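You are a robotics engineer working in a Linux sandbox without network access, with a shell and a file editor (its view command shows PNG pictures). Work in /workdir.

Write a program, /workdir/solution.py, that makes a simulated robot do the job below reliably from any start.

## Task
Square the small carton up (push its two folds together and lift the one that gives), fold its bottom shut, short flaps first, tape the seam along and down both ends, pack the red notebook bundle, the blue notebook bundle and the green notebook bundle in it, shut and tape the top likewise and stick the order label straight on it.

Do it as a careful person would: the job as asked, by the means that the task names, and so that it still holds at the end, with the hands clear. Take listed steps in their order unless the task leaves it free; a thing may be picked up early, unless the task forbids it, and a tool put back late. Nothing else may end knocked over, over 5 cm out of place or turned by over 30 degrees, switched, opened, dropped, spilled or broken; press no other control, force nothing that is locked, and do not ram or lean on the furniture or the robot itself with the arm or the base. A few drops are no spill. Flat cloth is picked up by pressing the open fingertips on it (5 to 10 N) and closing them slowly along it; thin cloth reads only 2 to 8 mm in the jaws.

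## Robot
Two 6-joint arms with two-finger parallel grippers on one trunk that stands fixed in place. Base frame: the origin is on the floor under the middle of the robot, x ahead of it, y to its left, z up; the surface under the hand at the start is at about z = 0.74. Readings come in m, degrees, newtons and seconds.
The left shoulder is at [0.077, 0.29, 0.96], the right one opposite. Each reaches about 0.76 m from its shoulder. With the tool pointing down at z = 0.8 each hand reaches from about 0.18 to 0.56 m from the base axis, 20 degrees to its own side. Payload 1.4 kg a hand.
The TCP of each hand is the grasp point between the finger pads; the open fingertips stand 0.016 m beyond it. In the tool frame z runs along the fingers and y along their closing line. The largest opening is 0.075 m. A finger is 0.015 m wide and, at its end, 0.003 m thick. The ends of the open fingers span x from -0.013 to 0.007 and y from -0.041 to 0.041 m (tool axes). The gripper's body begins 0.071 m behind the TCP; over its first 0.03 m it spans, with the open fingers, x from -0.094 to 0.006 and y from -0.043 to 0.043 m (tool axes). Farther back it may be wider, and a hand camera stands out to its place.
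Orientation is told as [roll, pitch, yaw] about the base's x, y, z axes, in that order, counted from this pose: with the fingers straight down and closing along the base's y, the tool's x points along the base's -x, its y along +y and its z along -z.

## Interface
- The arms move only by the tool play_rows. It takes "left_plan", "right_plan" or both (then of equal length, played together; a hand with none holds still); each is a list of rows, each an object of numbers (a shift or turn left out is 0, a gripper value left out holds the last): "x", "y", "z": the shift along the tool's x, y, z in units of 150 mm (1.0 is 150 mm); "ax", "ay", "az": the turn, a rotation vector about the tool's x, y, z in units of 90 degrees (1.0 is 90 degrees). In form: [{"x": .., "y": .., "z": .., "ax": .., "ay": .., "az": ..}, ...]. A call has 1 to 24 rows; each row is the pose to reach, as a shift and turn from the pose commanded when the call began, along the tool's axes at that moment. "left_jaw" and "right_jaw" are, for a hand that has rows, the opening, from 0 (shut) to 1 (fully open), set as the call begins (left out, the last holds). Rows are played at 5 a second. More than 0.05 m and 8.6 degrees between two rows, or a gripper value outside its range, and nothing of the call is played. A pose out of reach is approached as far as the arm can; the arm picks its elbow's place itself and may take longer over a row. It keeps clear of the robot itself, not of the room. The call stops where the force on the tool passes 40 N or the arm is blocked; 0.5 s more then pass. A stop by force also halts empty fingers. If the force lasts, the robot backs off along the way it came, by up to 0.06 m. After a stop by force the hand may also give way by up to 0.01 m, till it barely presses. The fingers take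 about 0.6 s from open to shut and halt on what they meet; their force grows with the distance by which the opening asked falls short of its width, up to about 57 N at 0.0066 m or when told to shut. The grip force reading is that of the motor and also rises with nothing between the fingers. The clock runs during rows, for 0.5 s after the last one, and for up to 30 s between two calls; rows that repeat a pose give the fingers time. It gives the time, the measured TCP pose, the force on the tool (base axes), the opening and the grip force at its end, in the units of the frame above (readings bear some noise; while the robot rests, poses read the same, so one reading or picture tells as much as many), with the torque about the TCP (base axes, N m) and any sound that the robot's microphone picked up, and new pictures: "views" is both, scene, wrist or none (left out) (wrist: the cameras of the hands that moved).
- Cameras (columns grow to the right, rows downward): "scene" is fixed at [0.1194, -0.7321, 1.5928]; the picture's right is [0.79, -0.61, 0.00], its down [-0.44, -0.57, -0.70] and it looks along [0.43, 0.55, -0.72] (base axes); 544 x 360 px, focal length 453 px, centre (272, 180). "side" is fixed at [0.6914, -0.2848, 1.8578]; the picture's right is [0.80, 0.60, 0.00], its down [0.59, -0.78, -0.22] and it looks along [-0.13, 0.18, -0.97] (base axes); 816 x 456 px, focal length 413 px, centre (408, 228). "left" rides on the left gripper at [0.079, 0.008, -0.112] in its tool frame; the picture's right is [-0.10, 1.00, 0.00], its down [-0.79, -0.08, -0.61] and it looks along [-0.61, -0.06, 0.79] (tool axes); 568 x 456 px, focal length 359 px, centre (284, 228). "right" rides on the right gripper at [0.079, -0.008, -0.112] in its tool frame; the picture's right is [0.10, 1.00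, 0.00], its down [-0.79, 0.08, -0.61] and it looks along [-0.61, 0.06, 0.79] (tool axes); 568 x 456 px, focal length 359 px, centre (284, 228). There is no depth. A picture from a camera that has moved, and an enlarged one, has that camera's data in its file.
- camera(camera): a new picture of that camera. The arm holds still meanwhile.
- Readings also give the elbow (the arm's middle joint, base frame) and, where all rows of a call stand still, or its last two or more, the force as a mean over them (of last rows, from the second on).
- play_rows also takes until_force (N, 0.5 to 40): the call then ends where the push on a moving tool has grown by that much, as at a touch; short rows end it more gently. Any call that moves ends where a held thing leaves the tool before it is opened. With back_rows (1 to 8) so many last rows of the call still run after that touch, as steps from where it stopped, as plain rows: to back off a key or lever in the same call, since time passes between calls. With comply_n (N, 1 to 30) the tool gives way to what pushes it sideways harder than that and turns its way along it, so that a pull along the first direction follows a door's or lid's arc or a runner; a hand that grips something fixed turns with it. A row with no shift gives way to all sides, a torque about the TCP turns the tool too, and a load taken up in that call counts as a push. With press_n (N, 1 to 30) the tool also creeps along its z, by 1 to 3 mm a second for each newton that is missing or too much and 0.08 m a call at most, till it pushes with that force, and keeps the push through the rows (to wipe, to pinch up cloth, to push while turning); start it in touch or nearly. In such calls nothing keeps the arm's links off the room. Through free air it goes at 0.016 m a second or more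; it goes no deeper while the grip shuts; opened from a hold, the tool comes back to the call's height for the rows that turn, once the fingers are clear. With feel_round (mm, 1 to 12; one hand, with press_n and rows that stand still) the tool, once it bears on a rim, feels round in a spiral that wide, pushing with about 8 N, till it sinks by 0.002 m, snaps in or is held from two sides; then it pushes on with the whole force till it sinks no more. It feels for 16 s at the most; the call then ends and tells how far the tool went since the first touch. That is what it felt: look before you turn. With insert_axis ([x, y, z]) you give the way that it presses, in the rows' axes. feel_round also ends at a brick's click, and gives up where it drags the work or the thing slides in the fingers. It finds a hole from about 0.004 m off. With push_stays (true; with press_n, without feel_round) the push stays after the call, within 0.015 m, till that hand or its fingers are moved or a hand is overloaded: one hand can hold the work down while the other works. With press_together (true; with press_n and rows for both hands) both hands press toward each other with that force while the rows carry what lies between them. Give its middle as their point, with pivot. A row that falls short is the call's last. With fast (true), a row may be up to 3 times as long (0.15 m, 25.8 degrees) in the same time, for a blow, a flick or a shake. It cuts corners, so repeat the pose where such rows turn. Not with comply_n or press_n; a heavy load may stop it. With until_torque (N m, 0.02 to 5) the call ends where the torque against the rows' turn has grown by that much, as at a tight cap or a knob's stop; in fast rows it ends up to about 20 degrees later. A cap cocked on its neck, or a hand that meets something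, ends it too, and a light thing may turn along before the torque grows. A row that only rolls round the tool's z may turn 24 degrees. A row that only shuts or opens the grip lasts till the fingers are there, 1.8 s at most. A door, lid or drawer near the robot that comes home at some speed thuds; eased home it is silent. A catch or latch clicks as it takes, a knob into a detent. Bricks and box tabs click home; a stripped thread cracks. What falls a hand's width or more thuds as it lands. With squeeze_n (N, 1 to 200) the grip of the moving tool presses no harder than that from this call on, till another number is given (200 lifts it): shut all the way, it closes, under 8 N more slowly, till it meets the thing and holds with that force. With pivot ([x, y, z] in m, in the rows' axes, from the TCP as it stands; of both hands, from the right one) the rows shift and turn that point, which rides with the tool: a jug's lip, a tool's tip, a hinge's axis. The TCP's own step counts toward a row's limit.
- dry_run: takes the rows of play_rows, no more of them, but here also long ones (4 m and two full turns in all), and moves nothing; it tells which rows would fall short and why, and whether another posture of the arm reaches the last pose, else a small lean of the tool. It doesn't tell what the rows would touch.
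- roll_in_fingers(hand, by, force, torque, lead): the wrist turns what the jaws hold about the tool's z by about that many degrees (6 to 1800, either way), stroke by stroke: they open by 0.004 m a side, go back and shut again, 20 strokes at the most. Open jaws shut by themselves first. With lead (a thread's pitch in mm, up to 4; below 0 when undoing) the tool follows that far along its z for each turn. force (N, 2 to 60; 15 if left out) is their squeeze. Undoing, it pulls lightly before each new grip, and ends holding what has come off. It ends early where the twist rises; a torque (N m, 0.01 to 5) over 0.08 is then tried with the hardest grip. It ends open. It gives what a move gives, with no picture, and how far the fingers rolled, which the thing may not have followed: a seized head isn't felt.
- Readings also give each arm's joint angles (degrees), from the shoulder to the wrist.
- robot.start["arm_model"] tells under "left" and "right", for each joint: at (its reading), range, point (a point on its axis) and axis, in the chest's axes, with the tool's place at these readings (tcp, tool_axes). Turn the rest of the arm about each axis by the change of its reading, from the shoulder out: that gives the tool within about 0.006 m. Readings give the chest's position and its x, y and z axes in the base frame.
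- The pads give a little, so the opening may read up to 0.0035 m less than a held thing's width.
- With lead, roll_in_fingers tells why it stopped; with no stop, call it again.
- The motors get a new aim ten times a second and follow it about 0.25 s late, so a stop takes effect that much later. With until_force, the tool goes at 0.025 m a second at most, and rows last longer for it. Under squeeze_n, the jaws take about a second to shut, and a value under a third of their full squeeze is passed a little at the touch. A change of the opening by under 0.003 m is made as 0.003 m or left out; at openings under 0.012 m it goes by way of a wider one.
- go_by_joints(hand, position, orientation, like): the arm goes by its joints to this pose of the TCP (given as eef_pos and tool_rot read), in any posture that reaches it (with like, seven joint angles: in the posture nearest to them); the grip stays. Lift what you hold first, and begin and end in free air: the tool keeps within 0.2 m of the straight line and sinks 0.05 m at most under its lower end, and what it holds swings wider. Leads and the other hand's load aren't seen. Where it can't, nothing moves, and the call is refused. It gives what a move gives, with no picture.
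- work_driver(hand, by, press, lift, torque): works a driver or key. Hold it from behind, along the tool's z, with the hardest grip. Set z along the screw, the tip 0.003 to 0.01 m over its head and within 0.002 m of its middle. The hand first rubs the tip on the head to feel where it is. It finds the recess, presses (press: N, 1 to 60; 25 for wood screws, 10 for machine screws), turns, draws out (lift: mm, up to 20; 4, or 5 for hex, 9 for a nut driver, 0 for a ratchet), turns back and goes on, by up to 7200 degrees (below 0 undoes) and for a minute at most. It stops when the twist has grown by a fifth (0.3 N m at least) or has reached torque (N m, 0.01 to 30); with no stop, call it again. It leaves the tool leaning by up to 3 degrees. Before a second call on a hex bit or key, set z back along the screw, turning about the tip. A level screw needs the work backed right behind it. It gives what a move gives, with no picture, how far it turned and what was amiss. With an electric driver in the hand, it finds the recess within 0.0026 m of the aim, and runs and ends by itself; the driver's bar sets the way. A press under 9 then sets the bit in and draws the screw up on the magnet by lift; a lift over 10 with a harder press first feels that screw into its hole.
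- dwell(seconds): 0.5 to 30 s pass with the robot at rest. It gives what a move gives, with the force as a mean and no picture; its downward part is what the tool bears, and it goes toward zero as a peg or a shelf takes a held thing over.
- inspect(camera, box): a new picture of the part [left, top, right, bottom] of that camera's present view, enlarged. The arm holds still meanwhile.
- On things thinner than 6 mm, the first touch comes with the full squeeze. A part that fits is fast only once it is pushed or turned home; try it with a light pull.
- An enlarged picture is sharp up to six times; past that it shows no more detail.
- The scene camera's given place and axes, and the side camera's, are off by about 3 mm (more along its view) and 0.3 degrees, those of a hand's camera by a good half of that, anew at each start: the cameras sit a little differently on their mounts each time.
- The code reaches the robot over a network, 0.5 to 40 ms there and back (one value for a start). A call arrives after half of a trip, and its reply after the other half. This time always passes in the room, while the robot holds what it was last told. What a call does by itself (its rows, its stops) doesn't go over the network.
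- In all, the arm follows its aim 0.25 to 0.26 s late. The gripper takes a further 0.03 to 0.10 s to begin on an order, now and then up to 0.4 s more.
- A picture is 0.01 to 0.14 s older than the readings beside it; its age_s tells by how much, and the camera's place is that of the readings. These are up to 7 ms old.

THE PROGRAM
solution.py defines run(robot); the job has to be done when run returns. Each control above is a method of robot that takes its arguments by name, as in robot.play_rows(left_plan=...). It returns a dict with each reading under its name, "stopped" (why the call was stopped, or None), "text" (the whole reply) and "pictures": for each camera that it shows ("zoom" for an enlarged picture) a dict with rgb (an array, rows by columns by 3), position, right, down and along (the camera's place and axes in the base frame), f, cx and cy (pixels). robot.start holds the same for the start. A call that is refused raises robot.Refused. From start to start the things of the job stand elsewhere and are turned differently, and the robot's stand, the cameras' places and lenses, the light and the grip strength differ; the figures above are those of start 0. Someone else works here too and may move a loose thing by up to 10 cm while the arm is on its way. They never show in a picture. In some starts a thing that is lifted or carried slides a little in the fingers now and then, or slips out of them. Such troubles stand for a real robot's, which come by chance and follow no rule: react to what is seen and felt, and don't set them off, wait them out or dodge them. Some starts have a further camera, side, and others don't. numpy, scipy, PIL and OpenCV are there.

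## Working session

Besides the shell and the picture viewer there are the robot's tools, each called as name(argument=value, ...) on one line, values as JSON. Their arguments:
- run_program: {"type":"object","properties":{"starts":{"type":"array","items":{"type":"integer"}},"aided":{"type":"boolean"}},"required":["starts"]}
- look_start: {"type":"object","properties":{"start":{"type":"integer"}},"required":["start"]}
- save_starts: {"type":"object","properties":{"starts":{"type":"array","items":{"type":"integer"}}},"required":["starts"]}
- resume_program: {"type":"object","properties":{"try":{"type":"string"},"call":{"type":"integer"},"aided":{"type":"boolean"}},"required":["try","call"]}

Start 0 reads:
time: 0.0
left_eef_pos: [0.3079, 0.1311, 1.0016]
left_tool_rot: [-0.1, -0.3, -0.1]
left_force: [0.0, 1.0, -0.3]
left_wrist_torque: [0.03, 0.0, -0.01]
left_width: 0.075
left_grasp_force: 0.1
left_joint angles: [30.1, 14.2, 0.0, 83.6, 81.8, 90.0, 30.0]
left_elbow: [0.1329, 0.257, 1.216]
right_eef_pos: [0.3079, -0.1247, 1.0012]
right_tool_rot: [0.4, 0.2, 0.3]
right_force: [0.5, -0.5, -0.2]
right_wrist_torque: [-0.02, 0.02, 0.0]
right_width: 0.075
right_grasp_force: 0.1
right_joint angles: [30.8, 15.2, 0.0, 82.5, 82.2, 89.6, 30.5]
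right_elbow: [0.1369, -0.254, 1.2151]
chest position: [-0.0002, -0.0001, 0.96]
chest axes: [[1.0, -0.0002, 0.0], [0.0002, 1.0, 0.0], [0.0, 0.0, 1.0]]
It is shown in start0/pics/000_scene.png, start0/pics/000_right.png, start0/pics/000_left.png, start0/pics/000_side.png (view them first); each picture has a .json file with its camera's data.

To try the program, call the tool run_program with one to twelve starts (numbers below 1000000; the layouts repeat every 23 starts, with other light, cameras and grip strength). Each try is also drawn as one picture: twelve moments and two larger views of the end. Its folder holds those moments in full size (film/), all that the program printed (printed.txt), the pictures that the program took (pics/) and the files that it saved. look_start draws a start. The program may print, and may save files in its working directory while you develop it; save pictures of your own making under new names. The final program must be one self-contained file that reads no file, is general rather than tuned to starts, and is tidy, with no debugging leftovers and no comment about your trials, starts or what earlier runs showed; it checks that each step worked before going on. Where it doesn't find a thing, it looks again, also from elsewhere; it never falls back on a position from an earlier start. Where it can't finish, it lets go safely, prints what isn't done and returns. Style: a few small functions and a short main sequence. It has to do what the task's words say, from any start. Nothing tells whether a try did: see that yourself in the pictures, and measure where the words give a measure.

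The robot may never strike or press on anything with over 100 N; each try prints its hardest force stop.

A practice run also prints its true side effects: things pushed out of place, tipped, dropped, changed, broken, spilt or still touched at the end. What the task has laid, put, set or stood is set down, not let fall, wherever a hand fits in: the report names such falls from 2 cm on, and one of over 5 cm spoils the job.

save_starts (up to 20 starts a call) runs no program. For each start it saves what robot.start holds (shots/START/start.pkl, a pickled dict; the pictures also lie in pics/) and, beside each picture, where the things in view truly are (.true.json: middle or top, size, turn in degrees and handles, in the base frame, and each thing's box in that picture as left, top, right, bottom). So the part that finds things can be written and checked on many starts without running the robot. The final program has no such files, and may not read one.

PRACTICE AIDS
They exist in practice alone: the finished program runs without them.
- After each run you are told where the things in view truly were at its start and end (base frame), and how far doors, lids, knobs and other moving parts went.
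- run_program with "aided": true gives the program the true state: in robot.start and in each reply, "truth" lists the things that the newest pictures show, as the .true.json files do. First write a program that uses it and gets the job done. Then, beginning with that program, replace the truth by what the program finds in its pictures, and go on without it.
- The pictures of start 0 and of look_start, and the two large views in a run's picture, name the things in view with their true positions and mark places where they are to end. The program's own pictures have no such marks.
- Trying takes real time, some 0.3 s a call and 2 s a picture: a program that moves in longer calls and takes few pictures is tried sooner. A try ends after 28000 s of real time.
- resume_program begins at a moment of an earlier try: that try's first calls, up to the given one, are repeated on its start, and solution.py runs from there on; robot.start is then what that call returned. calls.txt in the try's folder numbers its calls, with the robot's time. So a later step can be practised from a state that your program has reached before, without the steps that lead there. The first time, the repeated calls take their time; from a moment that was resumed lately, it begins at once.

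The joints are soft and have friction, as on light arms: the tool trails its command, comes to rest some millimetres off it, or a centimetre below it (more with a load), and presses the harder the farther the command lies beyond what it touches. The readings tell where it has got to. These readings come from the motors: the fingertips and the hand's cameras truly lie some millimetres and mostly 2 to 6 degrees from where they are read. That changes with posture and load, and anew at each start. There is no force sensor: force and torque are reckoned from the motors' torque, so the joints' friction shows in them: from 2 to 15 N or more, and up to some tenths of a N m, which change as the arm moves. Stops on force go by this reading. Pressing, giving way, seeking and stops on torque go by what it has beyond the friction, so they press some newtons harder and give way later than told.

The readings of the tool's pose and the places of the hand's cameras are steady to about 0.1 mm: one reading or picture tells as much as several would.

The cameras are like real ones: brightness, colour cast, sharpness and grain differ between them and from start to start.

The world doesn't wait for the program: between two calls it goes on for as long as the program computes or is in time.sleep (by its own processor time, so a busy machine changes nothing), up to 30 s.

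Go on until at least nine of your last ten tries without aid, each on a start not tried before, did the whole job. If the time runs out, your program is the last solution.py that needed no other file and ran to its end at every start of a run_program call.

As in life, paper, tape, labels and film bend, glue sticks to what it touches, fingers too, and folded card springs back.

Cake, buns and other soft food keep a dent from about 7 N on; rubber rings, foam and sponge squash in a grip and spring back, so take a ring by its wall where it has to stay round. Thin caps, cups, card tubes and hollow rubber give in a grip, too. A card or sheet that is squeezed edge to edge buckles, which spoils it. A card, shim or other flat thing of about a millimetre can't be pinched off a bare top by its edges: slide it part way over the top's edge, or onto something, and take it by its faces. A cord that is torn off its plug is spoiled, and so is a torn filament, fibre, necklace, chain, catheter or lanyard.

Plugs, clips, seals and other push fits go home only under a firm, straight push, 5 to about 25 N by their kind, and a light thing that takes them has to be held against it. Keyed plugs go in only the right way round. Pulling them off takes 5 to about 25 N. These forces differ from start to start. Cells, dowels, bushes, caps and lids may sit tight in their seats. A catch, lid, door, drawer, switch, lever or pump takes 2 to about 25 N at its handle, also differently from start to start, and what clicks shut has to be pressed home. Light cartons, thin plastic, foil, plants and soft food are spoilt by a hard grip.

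```bash
cd /workdir; ls -laR . | head -50; cat start0/pics/*.json; nproc; free -g; python3 -V
```

```text
.:
total 16
drwxr-xr-x  4 agent agent 4096 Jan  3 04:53 .
drwxr-xr-x 22 root  root  4096 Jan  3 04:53 ..
drwxr-xr-x  2 agent agent 4096 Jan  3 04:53 pics
drwxr-xr-x  3 agent agent 4096 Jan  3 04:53 start0

./pics:
total 8
drwxr-xr-x 2 agent agent 4096 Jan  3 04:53 .
drwxr-xr-x 4 agent agent 4096 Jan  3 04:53 ..

./start0:
total 12
drwxr-xr-x 3 agent agent 4096 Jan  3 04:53 .
drwxr-xr-x 4 agent agent 4096 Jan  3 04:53 ..
drwxr-xr-x 2 agent agent 4096 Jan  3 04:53 pics

./start0/pics:
total 1640
drwxr-xr-x 2 agent agent   4096 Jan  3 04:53 .
drwxr-xr-x 3 agent agent   4096 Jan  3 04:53 ..
-rw-r--r-- 1 agent agent    200 Jan  1  1970 000_left.json
-rw-r--r-- 1 agent agent 394091 Jan  1  1970 000_left.png
-rw-r--r-- 1 agent agent    199 Jan  1  1970 000_right.json
-rw-r--r-- 1 agent agent 339565 Jan  1  1970 000_right.png
-rw-r--r-- 1 agent agent    197 Jan  1  1970 000_scene.json
-rw-r--r-- 1 agent agent 312333 Jan  1  1970 000_scene.png
-rw-r--r-- 1 agent agent    196 Jan  1  1970 000_side.json
-rw-r--r-- 1 agent agent 601867 Jan  1  1970 000_side.png
{"position": [0.2283, 0.1395, 1.1121], "right": [0.0988, 0.9951, -0.0019], "down": [0.7835, -0.0766, 0.6166], "along": [0.6134, -0.0624, -0.7872], "f": 358.8, "cx": 284.0, "cy": 228.0, "age_s": 0.024}{"position": [0.2305, -0.1334, 1.1144], "right": [-0.1021, 0.9948, 0.0078], "down": [0.7885, 0.0762, 0.6103], "along": [0.6065, 0.0684, -0.7921], "f": 358.8, "cx": 284.0, "cy": 228.0, "age_s": 0.028}{"position": [0.1194, -0.7321, 1.5928], "right": [0.79, -0.6131, 0.0], "down": [-0.4385, -0.5651, -0.6988], "along": [0.4284, 0.5521, -0.7153], "f": 453.1, "cx": 272.0, "cy": 180.0, "age_s": 0.073}{"position": [0.6914, -0.2848, 1.8578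], "right": [0.7999, 0.6001, 0.0], "down": [0.5851, -0.7799, -0.222], "along": [-0.1332, 0.1776, -0.975], "f": 412.6, "cx": 408.0, "cy": 228.0, "age_s": 0.095}2
               total        used        free      shared  buff/cache   available
Mem:               3           0           3           0           0           3
Swap:              0           0           0
Python 3.13.15
```

View /workdir/start0/pics/000_scene.png

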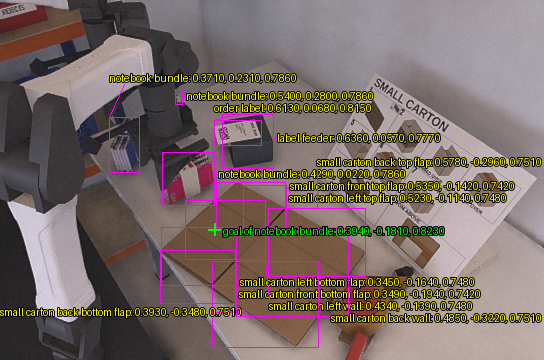

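View /workdir/start0/pics/000_side.png

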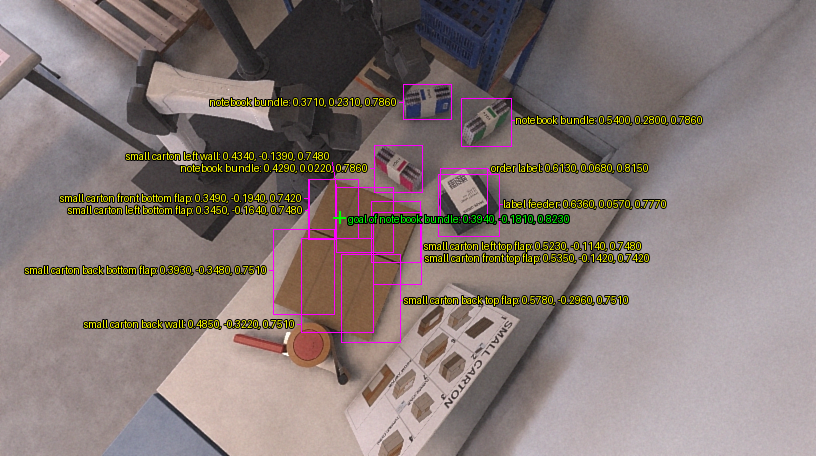

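View /workdir/start0/pics/000_left.png

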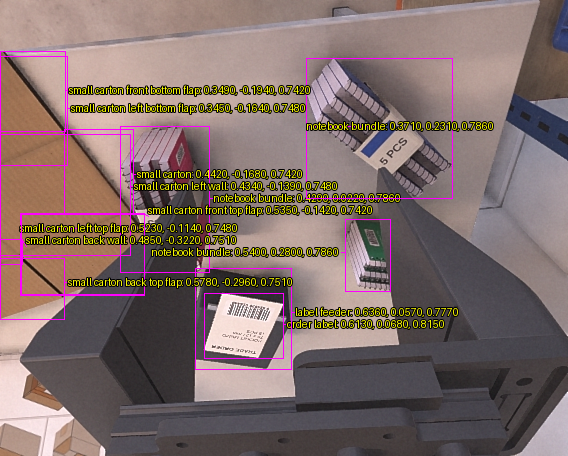

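View /workdir/start0/pics/000_right.png

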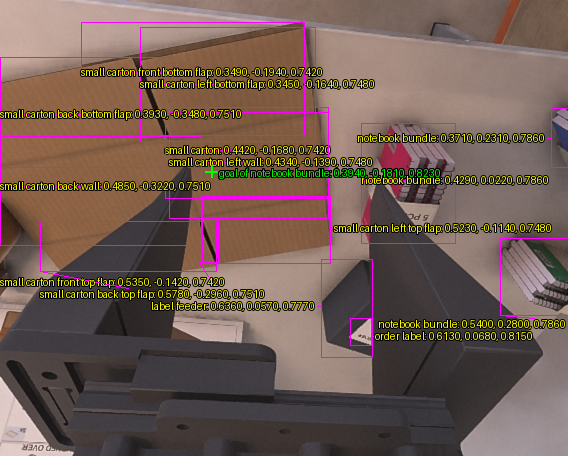

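save_starts(starts=[0,1,2,3,4,5,6,7,8,9,10,11])

```text
shots/0: start.pkl, pics/000_scene.true.json, pics/000_right.true.json, pics/000_left.true.json, pics/000_side.true.json
shots/1: start.pkl, pics/000_scene.true.json, pics/000_right.true.json, pics/000_left.true.json, pics/000_side.true.json
shots/2: start.pkl, pics/000_scene.true.json, pics/000_right.true.json, pics/000_left.true.json, pics/000_side.true.json
shots/3: start.pkl, pics/000_scene.true.json, pics/000_right.true.json, pics/000_left.true.json, pics/000_side.true.json
shots/4: start.pkl, pics/000_scene.true.json, pics/000_right.true.json, pics/000_left.true.json, pics/000_side.true.json
shots/5: start.pkl, pics/000_scene.true.json, pics/000_right.true.json, pics/000_left.true.json, pics/000_side.true.json
shots/6: start.pkl, pics/000_scene.true.json, pics/000_right.true.json, pics/000_left.true.json, pics/000_side.true.json
shots/7: start.pkl, pics/000_scene.true.json, pics/000_right.true.json, pics/000_left.true.json, pics/000_side.true.json
shots/8: start.pkl, pics/000_scene.true.json, pics/000_right.true.json, pics/000_left.true.json, pics/000_side.true.json
shots/9: start.pkl, pics/000_scene.true.json, pics/000_right.true.json, pics/000_left.true.json, pics/000_side.true.json
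shots/10: start.pkl, pics/000_scene.true.json, pics/000_right.true.json, pics/000_left.true.json, pics/000_side.true.json
shots/11: start.pkl, pics/000_scene.true.json, pics/000_right.true.json, pics/000_left.true.json, pics/000_side.true.json
```

```bash
cd /workdir; ls -R shots | head -40; cat shots/0/pics/*side*.true.json; pip list 2>/dev/null
```

```text
shots:
0
1
10
11
2
3
4
5
6
7
8
9

shots/0:
pics
start.pkl

shots/0/pics:
000_left.json
000_left.png
000_left.true.json
000_right.json
000_right.png
000_right.true.json
000_scene.json
000_scene.png
000_scene.true.json
000_side.json
000_side.png
000_side.true.json

shots/1:
pics
start.pkl

shots/1/pics:
000_left.json
000_left.png
000_left.true.json
{"time_s": 0.0, "things": [{"name": "small carton", "centre": [0.442, -0.168, 0.742], "size": [0.22, 0.111, 0.004], "yaw": -74.0, "tilt": 0, "foot_top_z": [0.74, 0.743]}, {"name": "notebook bundle", "centre": [0.429, 0.022, 0.786], "size": [0.044, 0.127, 0.093], "yaw": -90.0, "tilt": 0, "foot_top_z": [0.74, 0.833], "box": [374, 145, 422, 192]}, {"name": "small carton inside", "top": [0.394, -0.181, 0.823], "size": [0.208, 0.148], "yaw": -74.0}, {"name": "notebook bundle", "centre": [0.371, 0.231, 0.786], "size": [0.044, 0.127, 0.093], "yaw": 138.0, "tilt": 0, "foot_top_z": [0.74, 0.833], "box": [403, 84, 451, 119]}, {"name": "notebook bundle", "centre": [0.54, 0.28, 0.786], "size": [0.044, 0.127, 0.093], "yaw": -16.0, "tilt": 0, "foot_top_z": [0.74, 0.833], "box": [461, 98, 511, 146]}, {"name": "order label", "centre": [0.613, 0.068, 0.815], "size": [0.076, 0.114, 0.0], "yaw": -113.0, "tilt": 0, "foot_top_z": [0.814, 0.816], "box": [440, 168, 487, 217]}, {"name": "small carton left bottom flap", "centre": [0.345, -0.164, 0.748], "handles": [[0.321, -0.197, 0.749]], "moves":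 "turns", "axis": [0.27, -0.96, 0.03], "pivot": [0.384, -0.153, 0.748], "now": 0.0, "shut_open": [90.0, 0.0], "box": [309, 179, 358, 238]}, {"name": "small carton front bottom flap", "centre": [0.349, -0.194, 0.742], "handles": [[0.309, -0.168, 0.742]], "moves": "turns", "axis": [-0.27, 0.96, 0.0], "pivot": [0.389, -0.183, 0.742], "now": 0.0, "shut_open": [90.0, 0.0], "box": [308, 179, 335, 239]}, {"name": "small carton left wall", "centre": [0.434, -0.139, 0.748], "moves": "turns", "axis": [-0.96, -0.27, 0.0], "pivot": [0.456, -0.216, 0.749], "now": 2.0, "shut_open": [90.0, 0.0], "box": [336, 187, 393, 252]}, {"name": "small carton left top flap", "centre": [0.523, -0.114, 0.748], "handles": [[0.554, -0.105, 0.748]], "moves": "turns", "axis": [-0.27, 0.96, -0.03], "pivot": [0.484, -0.125, 0.748], "now": 0.0, "shut_open": [90.0, 0.0], "box": [371, 201, 420, 262]}, {"name": "small carton front top flap", "centre": [0.535, -0.142, 0.742], "handles": [[0.566, -0.133, 0.742]], "moves": "turns", "axis": [0.27, -0.96, 0.0], "pivot": [0.496, -0.153, 0.742], "now": 0.0, "shut_open": [90.0, 0.0], "box": [373, 212, 421, 284]}, {"name": "small carton back bottom flap", "centre": [0.393, -0.348, 0.751], "handles": [[0.371, -0.391, 0.751]], "moves": "turns", "axis": [0.27, -0.96, 0.0], "pivot": [0.432, -0.337, 0.751], "now": 0.0, "shut_open": [90.0, 0.0], "box": [273, 229, 334, 314]}, {"name": "small carton back wall", "centre": [0.485, -0.322, 0.751], "moves": "turns", "axis": [-0.96, -0.27, 0.0], "pivot": [0.515, -0.428, 0.749], "now": 178.0, "shut_open": [90.0, 0.0], "box": [301, 238, 373, 332]}, {"name": "label feeder", "centre": [0.636, 0.057, 0.777], "size": [0.12, 0.118, 0.075], "yaw": -113.0, "tilt": 0, "foot_top_z": [0.74, 0.815], "box": [438, 174, 499, 236]}, {"name": "small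 carton back top flap", "centre": [0.578, -0.296, 0.751], "handles": [[0.609, -0.287, 0.751]], "moves": "turns", "axis": [-0.27, 0.96, 0.0], "pivot": [0.539, -0.307, 0.751], "now": 0.0, "shut_open": [90.0, 0.0], "box": [341, 254, 400, 342]}]}
```

save_starts(starts=[12,13,14,15,16,17,18,19,20,21,22,23,24,25,46,47])

```text
shots/12: start.pkl, pics/000_scene.true.json, pics/000_right.true.json, pics/000_left.true.json, pics/000_side.true.json
shots/13: start.pkl, pics/000_scene.true.json, pics/000_right.true.json, pics/000_left.true.json, pics/000_side.true.json
shots/14: start.pkl, pics/000_scene.true.json, pics/000_right.true.json, pics/000_left.true.json, pics/000_side.true.json
shots/15: start.pkl, pics/000_scene.true.json, pics/000_right.true.json, pics/000_left.true.json, pics/000_side.true.json
shots/16: start.pkl, pics/000_scene.true.json, pics/000_right.true.json, pics/000_left.true.json, pics/000_side.true.json
shots/17: start.pkl, pics/000_scene.true.json, pics/000_right.true.json, pics/000_left.true.json, pics/000_side.true.json
shots/18: start.pkl, pics/000_scene.true.json, pics/000_right.true.json, pics/000_left.true.json, pics/000_side.true.json
shots/19: start.pkl, pics/000_scene.true.json, pics/000_right.true.json, pics/000_left.true.json, pics/000_side.true.json
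shots/20: start.pkl, pics/000_scene.true.json, pics/000_right.true.json, pics/000_left.true.json, pics/000_side.true.json
shots/21: start.pkl, pics/000_scene.true.json, pics/000_right.true.json, pics/000_left.true.json, pics/000_side.true.json
shots/22: start.pkl, pics/000_scene.true.json, pics/000_right.true.json, pics/000_left.true.json, pics/000_side.true.json
shots/23: start.pkl, pics/000_scene.true.json, pics/000_right.true.json, pics/000_left.true.json, pics/000_side.true.json
shots/24: start.pkl, pics/000_scene.true.json, pics/000_right.true.json, pics/000_left.true.json, pics/000_side.true.json
shots/25: start.pkl, pics/000_scene.true.json, pics/000_right.true.json, pics/000_left.true.json, pics/000_side.true.json
shots/46: start.pkl, pics/000_scene.true.json, pics/000_right.true.json, pics/000_left.true.json, pics/000_side.true.json
shots/47: start.pkl, pics/000_scene.true.json, pics/000_right.true.json, pics/000_left.true.json, pics/000_side.true.json
```

```bash
cd /workdir; cat > /tmp/a.py <<'E'
import pickle, json, glob, os
import numpy as np
from PIL import Image, ImageDraw
s=pickle.load(open('shots/0/start.pkl','rb'))
for k,v in s.items():
    if k!='pictures': print(k, v)
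print(s['pictures'].keys(), {k:(v if k!='rgb' else v.shape) for k,v in s['pictures']['left'].items()})
ids=sorted(int(x) for x in os.listdir('shots'))
for i in ids:
    T={}
    for f in glob.glob(f'shots/{i}/pics/*.true.json'):
        for t in json.load(open(f))['things']:
            T[(t['name'],tuple(t.get('centre',t.get('top'))))]=t
    print(i, 'side' if os.path.exists(f'shots/{i}/pics/000_side.png') else '')
    for k,t in sorted(T.items()):
        if 'moves' not in t: print('   ',k, t['size'], t['yaw'])
for n in range(0,24,12):
    im=Image.new('RGB',(544*3,360*4))
    for j in range(12):
        p=Image.open(f'shots/{n+j}/pics/000_scene.png'); ImageDraw.Draw(p).text((5,5),str(n+j),fill=(255,255,0))
        im.paste(p,(544*(j%3),360*(j//3)))
    im.save(f'/tmp/m{n}.png')
E
python3 /tmp/a.py; python3 -c "
import numpy, scipy, cv2, PIL; print(numpy.__version__, scipy.__version__, cv2.__version__)
import importlib
for m in ['matplotlib','mujoco','skimage','numba']:
    try: importlib.import_module(m); print(m,'ok')
    except Exception as e: print(m,e)
"; which gcc g++
```

```text
stopped None
text time: 0.0
left_eef_pos: [0.3079, 0.1311, 1.0016]
left_tool_rot: [-0.1, -0.3, -0.1]
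left_force: [0.0, 1.0, -0.3]
left_wrist_torque: [0.03, 0.0, -0.01]
left_width: 0.075
left_grasp_force: 0.1
left_joint angles: [30.1, 14.2, 0.0, 83.6, 81.8, 90.0, 30.0]
left_elbow: [0.1329, 0.257, 1.216]
right_eef_pos: [0.3079, -0.1247, 1.0012]
right_tool_rot: [0.4, 0.2, 0.3]
right_force: [0.5, -0.5, -0.2]
right_wrist_torque: [-0.02, 0.02, 0.0]
right_width: 0.075
right_grasp_force: 0.1
right_joint angles: [30.8, 15.2, 0.0, 82.5, 82.2, 89.6, 30.5]
right_elbow: [0.1369, -0.254, 1.2151]
chest position: [-0.0002, -0.0001, 0.96]
chest axes: [[1.0, -0.0002, 0.0], [0.0002, 1.0, 0.0], [0.0, 0.0, 1.0]]
time 0.0
left_eef_pos [0.3079, 0.1311, 1.0016]
left_tool_rot [-0.1, -0.3, -0.1]
left_force [0.0, 1.0, -0.3]
left_wrist_torque [0.03, 0.0, -0.01]
left_width 0.075
left_grasp_force 0.1
left_joint angles [30.1, 14.2, 0.0, 83.6, 81.8, 90.0, 30.0]
left_elbow [0.1329, 0.257, 1.216]
right_eef_pos [0.3079, -0.1247, 1.0012]
right_tool_rot [0.4, 0.2, 0.3]
right_force [0.5, -0.5, -0.2]
right_wrist_torque [-0.02, 0.02, 0.0]
right_width 0.075
right_grasp_force 0.1
right_joint angles [30.8, 15.2, 0.0, 82.5, 82.2, 89.6, 30.5]
right_elbow [0.1369, -0.254, 1.2151]
chest position [-0.0002, -0.0001, 0.96]
chest axes [[1.0, -0.0002, 0.0], [0.0002, 1.0, 0.0], [0.0, 0.0, 1.0]]
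arm_model {'left': {'at': [30.06, 14.21, 0.0, 83.62, 81.83, 90.04, 30.0], 'range': [[-148.0, 173.0], [-88.0, 118.0], [0.0, 0.0], [2.0, 175.0], [-88.0, 88.0], [2.0, 178.0], [-118.0, 118.0]], 'point': [[0.06, 0.3, -0.0409], [0.0773, 0.29, 0.0], [0.0773, 0.29, 0.0], [0.1334, 0.2575, 0.2559], [0.3505, 0.1318, 0.282], [0.3851, 0.1118, 0.2082], [0.3511, 0.1315, 0.1727]], 'axis': [[0.0, 0.0, -1.0], [0.5009, 0.8655, 0.0], [0.0, 0.0, 0.0], [0.5009, 0.8655, 0.0], [0.5009, 0.8655, 0.0], [0.8655, -0.5009, 0.0061], [-0.0056, 0.0025, 1.0]], 'slides': [False, False, False, False, False, False, False], 'tcp': [0.3079, 0.1313, 0.0415], 'tool_axes': [[-1.0, 0.0011, -0.0056], [0.0011, 1.0, -0.0025], [0.0056, -0.0025, -1.0]]}, 'right': {'at': [30.81, 15.23, 0.0, 82.47, 82.21, 89.56, 30.53], 'range': [[-148.0, 173.0], [-88.0, 118.0], [0.0, 0.0], [2.0, 175.0], [-88.0, 88.0], [2.0, 178.0], [-118.0, 118.0]], 'point': [[0.06, -0.3, -0.0409], [0.0772, -0.2897, 0.0], [0.0772, -0.2897, 0.0], [0.1367, -0.2542, 0.2547], [0.3522, -0.1257, 0.2813], [0.3862, -0.1055, 0.2074], [0.3522, -0.1254, 0.1721]], 'axis': [[0.0, 0.0, 1.0], [-0.5122, 0.8589, 0.0], [0.0, 0.0, 0.0], [-0.5122, 0.8589, 0.0], [-0.5122, 0.8589, 0.0], [-0.8589, -0.5122, -0.0015], [-0.0027, 0.0074, -1.0]], 'slides': [False, False, False, False, False, False, False], 'tcp': [0.3078, -0.1247, 0.0412], 'tool_axes': [[-1.0, -0.0048, 0.0027], [-0.0048, 1.0, 0.0074], [-0.0027, 0.0074, -1.0]]}}
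dict_keys(['scene', 'right', 'left', 'side']) {'position': array([0.2283, 0.1395, 1.1121]), 'right': array([ 0.0988,  0.9951, -0.0019]), 'down': array([ 0.7835, -0.0766,  0.6166]), 'along': array([ 0.6134, -0.0624, -0.7872]), 'f': 358.8, 'cx': 284.0, 'cy': 228.0, 'age_s': 0.024, 'rgb': (456, 568, 3)}
0 side
    ('label feeder', (0.636, 0.057, 0.777)) [0.12, 0.118, 0.075] -113.0
    ('notebook bundle', (0.371, 0.231, 0.786)) [0.044, 0.127, 0.093] 138.0
    ('notebook bundle', (0.429, 0.022, 0.786)) [0.044, 0.127, 0.093] -90.0
    ('notebook bundle', (0.54, 0.28, 0.786)) [0.044, 0.127, 0.093] -16.0
    ('order label', (0.613, 0.068, 0.815)) [0.076, 0.114, 0.0] -113.0
    ('small carton', (0.442, -0.168, 0.742)) [0.22, 0.111, 0.004] -74.0
    ('small carton inside', (0.394, -0.181, 0.823)) [0.208, 0.148] -74.0
1 side
    ('label feeder', (0.583, 0.109, 0.777)) [0.12, 0.118, 0.075] -71.0
    ('notebook bundle', (0.393, 0.126, 0.786)) [0.044, 0.127, 0.093] 112.0
    ('notebook bundle', (0.402, 0.023, 0.786)) [0.044, 0.127, 0.093] -100.0
    ('notebook bundle', (0.475, 0.261, 0.786)) [0.044, 0.127, 0.093] 50.0
    ('order label', (0.559, 0.101, 0.815)) [0.076, 0.114, 0.0] -71.0
    ('small carton inside', (0.408, -0.133, 0.823)) [0.208, 0.148] -105.0
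2 side
    ('label feeder', (0.616, 0.1, 0.777)) [0.12, 0.118, 0.075] -90.0
    ('notebook bundle', (0.307, 0.012, 0.786)) [0.044, 0.127, 0.093] 97.0
    ('notebook bundle', (0.405, 0.132, 0.786)) [0.044, 0.127, 0.093] -90.0
    ('notebook bundle', (0.492, 0.283, 0.786)) [0.044, 0.127, 0.093] 27.0
    ('order label', (0.59, 0.1, 0.815)) [0.076, 0.114, 0.0] -90.0
    ('small carton', (0.435, -0.145, 0.742)) [0.22, 0.111, 0.004] -90.0
    ('small carton inside', (0.385, -0.145, 0.823)) [0.208, 0.148] -90.0
3 side
    ('label feeder', (0.605, 0.17, 0.777)) [0.12, 0.118, 0.075] -55.0
    ('notebook bundle', (0.306, 0.208, 0.786)) [0.044, 0.127, 0.093] 155.0
    ('notebook bundle', (0.375, 0.051, 0.786)) [0.044, 0.127, 0.093] -70.0
    ('notebook bundle', (0.445, 0.23, 0.786)) [0.044, 0.127, 0.093] -161.0
    ('order label', (0.584, 0.155, 0.815)) [0.076, 0.114, 0.0] -55.0
    ('small carton', (0.455, -0.178, 0.742)) [0.22, 0.111, 0.004] -93.0
    ('small carton inside', (0.406, -0.175, 0.823)) [0.208, 0.148] -93.0
4 side
    ('label feeder', (0.666, 0.1, 0.777)) [0.12, 0.118, 0.075] -90.0
    ('notebook bundle', (0.396, 0.149, 0.786)) [0.044, 0.127, 0.093] -160.0
    ('notebook bundle', (0.471, 0.311, 0.786)) [0.044, 0.127, 0.093] -108.0
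    ('notebook bundle', (0.591, 0.198, 0.786)) [0.044, 0.127, 0.093] -87.0
    ('order label', (0.64, 0.1, 0.815)) [0.076, 0.114, 0.0] -90.0
    ('small carton', (0.455, -0.148, 0.742)) [0.22, 0.111, 0.004] -94.0
    ('small carton inside', (0.405, -0.145, 0.823)) [0.208, 0.148] -94.0
5 side
    ('label feeder', (0.576, 0.057, 0.777)) [0.12, 0.118, 0.075] -72.0
    ('notebook bundle', (0.351, 0.031, 0.786)) [0.044, 0.127, 0.093] 10.0
    ('notebook bundle', (0.39, 0.181, 0.786)) [0.044, 0.127, 0.093] -175.0
    ('notebook bundle', (0.502, 0.194, 0.786)) [0.044, 0.127, 0.093] -68.0
    ('order label', (0.552, 0.049, 0.815)) [0.076, 0.114, 0.0] -72.0
    ('small carton', (0.47, -0.159, 0.742)) [0.22, 0.111, 0.004] -86.0
    ('small carton inside', (0.421, -0.162, 0.823)) [0.208, 0.148] -86.0
6 side
    ('notebook bundle', (0.331, 0.02, 0.786)) [0.044, 0.127, 0.093] 106.0
    ('notebook bundle', (0.408, 0.259, 0.786)) [0.044, 0.127, 0.093] -111.0
    ('notebook bundle', (0.458, 0.102, 0.786)) [0.044, 0.127, 0.093] -155.0
    ('order label', (0.59, 0.1, 0.815)) [0.076, 0.114, 0.0] -90.0
    ('small carton', (0.435, -0.145, 0.742)) [0.22, 0.111, 0.004] -90.0
    ('small carton inside', (0.385, -0.145, 0.823)) [0.208, 0.148] -90.0
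7 side
    ('notebook bundle', (0.399, 0.255, 0.786)) [0.044, 0.127, 0.093] -104.0
    ('notebook bundle', (0.475, 0.105, 0.786)) [0.044, 0.127, 0.093] -87.0
    ('notebook bundle', (0.488, 0.391, 0.786)) [0.044, 0.127, 0.093] 44.0
    ('order label', (0.672, 0.199, 0.815)) [0.076, 0.114, 0.0] -95.0
    ('small carton', (0.489, -0.076, 0.742)) [0.22, 0.111, 0.004] -89.0
    ('small carton inside', (0.439, -0.077, 0.823)) [0.208, 0.148] -89.0
8 side
    ('notebook bundle', (0.449, 0.367, 0.786)) [0.044, 0.127, 0.093] 124.0
    ('notebook bundle', (0.48, 0.21, 0.786)) [0.044, 0.127, 0.093] -33.0
    ('notebook bundle', (0.52, 0.082, 0.786)) [0.044, 0.127, 0.093] 98.0
    ('order label', (0.661, 0.195, 0.815)) [0.076, 0.114, 0.0] -80.0
    ('small carton', (0.432, -0.101, 0.742)) [0.22, 0.111, 0.004] -98.0
    ('small carton inside', (0.383, -0.094, 0.823)) [0.208, 0.148] -98.0
9 side
    ('label feeder', (0.644, -0.041, 0.777)) [0.12, 0.118, 0.075] -78.0
    ('notebook bundle', (0.405, 0.032, 0.786)) [0.044, 0.127, 0.093] -90.0
    ('notebook bundle', (0.414, -0.061, 0.786)) [0.044, 0.127, 0.093] 62.0
    ('notebook bundle', (0.529, 0.142, 0.786)) [0.044, 0.127, 0.093] 141.0
    ('order label', (0.619, -0.046, 0.815)) [0.076, 0.114, 0.0] -78.0
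    ('small carton', (0.466, -0.25, 0.742)) [0.22, 0.111, 0.004] -96.0
    ('small carton inside', (0.416, -0.245, 0.823)) [0.208, 0.148] -96.0
10 side
    ('notebook bundle', (0.373, 0.278, 0.786)) [0.044, 0.127, 0.093] 148.0
    ('notebook bundle', (0.444, 0.116, 0.786)) [0.044, 0.127, 0.093] -144.0
    ('notebook bundle', (0.512, 0.34, 0.786)) [0.044, 0.127, 0.093] 164.0
    ('order label', (0.628, 0.189, 0.815)) [0.076, 0.114, 0.0] -105.0
    ('small carton', (0.405, -0.08, 0.742)) [0.22, 0.111, 0.004] -93.0
    ('small carton inside', (0.355, -0.078, 0.823)) [0.208, 0.148] -93.0
11 side
    ('label feeder', (0.562, 0.199, 0.777)) [0.12, 0.118, 0.075] -115.0
    ('notebook bundle', (0.354, 0.381, 0.786)) [0.044, 0.127, 0.093] -167.0
    ('notebook bundle', (0.402, 0.173, 0.786)) [0.044, 0.127, 0.093] 180.0
    ('notebook bundle', (0.509, 0.358, 0.786)) [0.044, 0.127, 0.093] -87.0
    ('order label', (0.538, 0.211, 0.815)) [0.076, 0.114, 0.0] -115.0
    ('small carton', (0.381, -0.064, 0.742)) [0.22, 0.111, 0.004] -76.0
    ('small carton inside', (0.333, -0.076, 0.823)) [0.208, 0.148] -76.0
12 side
    ('label feeder', (0.662, 0.089, 0.777)) [0.12, 0.118, 0.075] -83.0
    ('notebook bundle', (0.382, 0.005, 0.786)) [0.044, 0.127, 0.093] -102.0
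    ('notebook bundle', (0.45, 0.294, 0.786)) [0.044, 0.127, 0.093] -147.0
    ('notebook bundle', (0.506, 0.082, 0.786)) [0.044, 0.127, 0.093] -162.0
    ('order label', (0.637, 0.086, 0.815)) [0.076, 0.114, 0.0] -83.0
    ('small carton inside', (0.487, -0.179, 0.823)) [0.208, 0.148] -89.0
13 side
    ('label feeder', (0.61, 0.005, 0.777)) [0.12, 0.118, 0.075] -63.0
    ('notebook bundle', (0.381, 0.168, 0.786)) [0.044, 0.127, 0.093] 29.0
    ('notebook bundle', (0.404, -0.04, 0.786)) [0.044, 0.127, 0.093] 101.0
    ('notebook bundle', (0.56, 0.165, 0.786)) [0.044, 0.127, 0.093] 116.0
    ('order label', (0.586, -0.006, 0.815)) [0.076, 0.114, 0.0] -63.0
    ('small carton inside', (0.517, -0.233, 0.823)) [0.208, 0.148] -118.0
14 side
    ('notebook bundle', (0.481, 0.057, 0.786)) [0.044, 0.127, 0.093] -80.0
    ('notebook bundle', (0.504, 0.302, 0.786)) [0.044, 0.127, 0.093] 67.0
    ('notebook bundle', (0.51, 0.154, 0.786)) [0.044, 0.127, 0.093] -96.0
    ('order label', (0.777, 0.134, 0.815)) [0.076, 0.114, 0.0] -112.0
    ('small carton', (0.506, -0.133, 0.742)) [0.22, 0.111, 0.004] -69.0
    ('small carton inside', (0.46, -0.15, 0.823)) [0.208, 0.148] -69.0
15 side
    ('notebook bundle', (0.377, 0.184, 0.786)) [0.044, 0.127, 0.093] 104.0
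    ('notebook bundle', (0.399, -0.031, 0.786)) [0.044, 0.127, 0.093] 77.0
    ('notebook bundle', (0.405, 0.082, 0.786)) [0.044, 0.127, 0.093] -90.0
    ('order label', (0.59, 0.05, 0.815)) [0.076, 0.114, 0.0] -90.0
    ('small carton', (0.435, -0.195, 0.742)) [0.22, 0.111, 0.004] -90.0
    ('small carton inside', (0.385, -0.195, 0.823)) [0.208, 0.148] -90.0
16 side
    ('label feeder', (0.613, 0.072, 0.777)) [0.12, 0.118, 0.075] -84.0
    ('notebook bundle', (0.328, 0.266, 0.786)) [0.044, 0.127, 0.093] 31.0
    ('notebook bundle', (0.428, 0.045, 0.786)) [0.044, 0.127, 0.093] -137.0
    ('notebook bundle', (0.54, 0.195, 0.786)) [0.044, 0.127, 0.093] -73.0
    ('order label', (0.587, 0.069, 0.815)) [0.076, 0.114, 0.0] -84.0
    ('small carton inside', (0.458, -0.169, 0.823)) [0.208, 0.148] -122.0
17 side
    ('notebook bundle', (0.384, 0.102, 0.786)) [0.044, 0.127, 0.093] -72.0
    ('notebook bundle', (0.514, -0.004, 0.786)) [0.044, 0.127, 0.093] 71.0
    ('notebook bundle', (0.603, 0.188, 0.786)) [0.044, 0.127, 0.093] -73.0
    ('order label', (0.666, 0.021, 0.815)) [0.076, 0.114, 0.0] -73.0
    ('small carton', (0.524, -0.185, 0.742)) [0.22, 0.111, 0.004] -90.0
    ('small carton inside', (0.475, -0.185, 0.823)) [0.208, 0.148] -90.0
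18 side
    ('label feeder', (0.65, 0.202, 0.777)) [0.12, 0.118, 0.075] -98.0
    ('notebook bundle', (0.361, 0.326, 0.786)) [0.044, 0.127, 0.093] -76.0
    ('notebook bundle', (0.405, 0.162, 0.786)) [0.044, 0.127, 0.093] -46.0
    ('notebook bundle', (0.525, 0.337, 0.786)) [0.044, 0.127, 0.093] -83.0
    ('order label', (0.625, 0.206, 0.815)) [0.076, 0.114, 0.0] -98.0
    ('small carton', (0.37, -0.079, 0.742)) [0.22, 0.111, 0.004] -97.0
    ('small carton inside', (0.32, -0.073, 0.823)) [0.208, 0.148] -97.0
19 side
    ('label feeder', (0.601, 0.163, 0.777)) [0.12, 0.118, 0.075] -84.0
    ('notebook bundle', (0.343, 0.173, 0.786)) [0.044, 0.127, 0.093] -87.0
    ('notebook bundle', (0.347, 0.089, 0.786)) [0.044, 0.127, 0.093] -71.0
    ('notebook bundle', (0.404, 0.319, 0.786)) [0.044, 0.127, 0.093] -28.0
    ('order label', (0.575, 0.16, 0.815)) [0.076, 0.114, 0.0] -84.0
    ('small carton', (0.502, -0.051, 0.742)) [0.22, 0.111, 0.004] -90.0
    ('small carton inside', (0.452, -0.051, 0.823)) [0.208, 0.148] -90.0
20 side
    ('label feeder', (0.666, 0.15, 0.777)) [0.12, 0.118, 0.075] -90.0
    ('notebook bundle', (0.385, 0.306, 0.786)) [0.044, 0.127, 0.093] -21.0
    ('notebook bundle', (0.404, 0.153, 0.786)) [0.044, 0.127, 0.093] 47.0
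    ('notebook bundle', (0.503, 0.339, 0.786)) [0.044, 0.127, 0.093] 178.0
    ('order label', (0.64, 0.15, 0.815)) [0.076, 0.114, 0.0] -90.0
    ('small carton', (0.485, -0.095, 0.742)) [0.22, 0.111, 0.004] -90.0
    ('small carton inside', (0.435, -0.095, 0.823)) [0.208, 0.148] -90.0
21 side
    ('notebook bundle', (0.341, 0.307, 0.786)) [0.044, 0.127, 0.093] 167.0
    ('notebook bundle', (0.342, 0.143, 0.786)) [0.044, 0.127, 0.093] -71.0
    ('notebook bundle', (0.492, 0.345, 0.786)) [0.044, 0.127, 0.093] -21.0
    ('order label', (0.628, 0.191, 0.815)) [0.076, 0.114, 0.0] -98.0
    ('small carton', (0.492, -0.042, 0.742)) [0.22, 0.111, 0.004] -108.0
    ('small carton inside', (0.445, -0.027, 0.823)) [0.208, 0.148] -108.0
22 side
    ('notebook bundle', (0.368, -0.086, 0.786)) [0.044, 0.127, 0.093] 112.0
    ('notebook bundle', (0.41, 0.108, 0.786)) [0.044, 0.127, 0.093] 49.0
    ('notebook bundle', (0.42, 0.001, 0.786)) [0.044, 0.127, 0.093] -94.0
    ('order label', (0.634, 0.042, 0.815)) [0.076, 0.114, 0.0] -101.0
    ('small carton', (0.449, -0.283, 0.742)) [0.22, 0.111, 0.004] -102.0
    ('small carton inside', (0.401, -0.272, 0.823)) [0.208, 0.148] -102.0
23 side
    ('label feeder', (0.636, 0.057, 0.777)) [0.12, 0.118, 0.075] -113.0
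    ('notebook bundle', (0.371, 0.231, 0.786)) [0.044, 0.127, 0.093] 138.0
    ('notebook bundle', (0.429, 0.022, 0.786)) [0.044, 0.127, 0.093] -90.0
    ('notebook bundle', (0.54, 0.28, 0.786)) [0.044, 0.127, 0.093] -16.0
    ('order label', (0.613, 0.068, 0.815)) [0.076, 0.114, 0.0] -113.0
    ('small carton', (0.442, -0.168, 0.742)) [0.22, 0.111, 0.004] -74.0
    ('small carton inside', (0.394, -0.181, 0.823)) [0.208, 0.148] -74.0
24 side
    ('label feeder', (0.583, 0.109, 0.777)) [0.12, 0.118, 0.075] -71.0
    ('notebook bundle', (0.393, 0.126, 0.786)) [0.044, 0.127, 0.093] 112.0
    ('notebook bundle', (0.402, 0.023, 0.786)) [0.044, 0.127, 0.093] -100.0
    ('notebook bundle', (0.475, 0.261, 0.786)) [0.044, 0.127, 0.093] 50.0
    ('order label', (0.559, 0.101, 0.815)) [0.076, 0.114, 0.0] -71.0
    ('small carton inside', (0.408, -0.133, 0.823)) [0.208, 0.148] -105.0
25 side
    ('notebook bundle', (0.307, 0.012, 0.786)) [0.044, 0.127, 0.093] 97.0
    ('notebook bundle', (0.405, 0.132, 0.786)) [0.044, 0.127, 0.093] -90.0
    ('notebook bundle', (0.492, 0.283, 0.786)) [0.044, 0.127, 0.093] 27.0
    ('order label', (0.59, 0.1, 0.815)) [0.076, 0.114, 0.0] -90.0
    ('small carton inside', (0.385, -0.145, 0.823)) [0.208, 0.148] -90.0
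46 side
    ('label feeder', (0.636, 0.057, 0.777)) [0.12, 0.118, 0.075] -113.0
    ('notebook bundle', (0.371, 0.231, 0.786)) [0.044, 0.127, 0.093] 138.0
    ('notebook bundle', (0.429, 0.022, 0.786)) [0.044, 0.127, 0.093] -90.0
    ('notebook bundle', (0.54, 0.28, 0.786)) [0.044, 0.127, 0.093] -16.0
    ('order label', (0.613, 0.068, 0.815)) [0.076, 0.114, 0.0] -113.0
    ('small carton', (0.442, -0.168, 0.742)) [0.22, 0.111, 0.004] -74.0
    ('small carton inside', (0.394, -0.181, 0.823)) [0.208, 0.148] -74.0
47 side
    ('label feeder', (0.583, 0.109, 0.777)) [0.12, 0.118, 0.075] -71.0
    ('notebook bundle', (0.393, 0.126, 0.786)) [0.044, 0.127, 0.093] 112.0
    ('notebook bundle', (0.402, 0.023, 0.786)) [0.044, 0.127, 0.093] -100.0
    ('notebook bundle', (0.475, 0.261, 0.786)) [0.044, 0.127, 0.093] 50.0
    ('order label', (0.559, 0.101, 0.815)) [0.076, 0.114, 0.0] -71.0
    ('small carton', (0.456, -0.146, 0.742)) [0.22, 0.111, 0.004] -105.0
    ('small carton inside', (0.408, -0.133, 0.823)) [0.208, 0.148] -105.0
2.3.5 1.16.1 4.12.0
matplotlib No module named 'matplotlib'
mujoco ok
skimage No module named 'skimage'
numba No module named 'numba'which: no gcc in (/usr/local/sbin:/usr/local/bin:/usr/sbin:/usr/bin:/sbin:/bin)
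which: no g++ in (/usr/local/sbin:/usr/local/bin:/usr/sbin:/usr/bin:/sbin:/bin)
```

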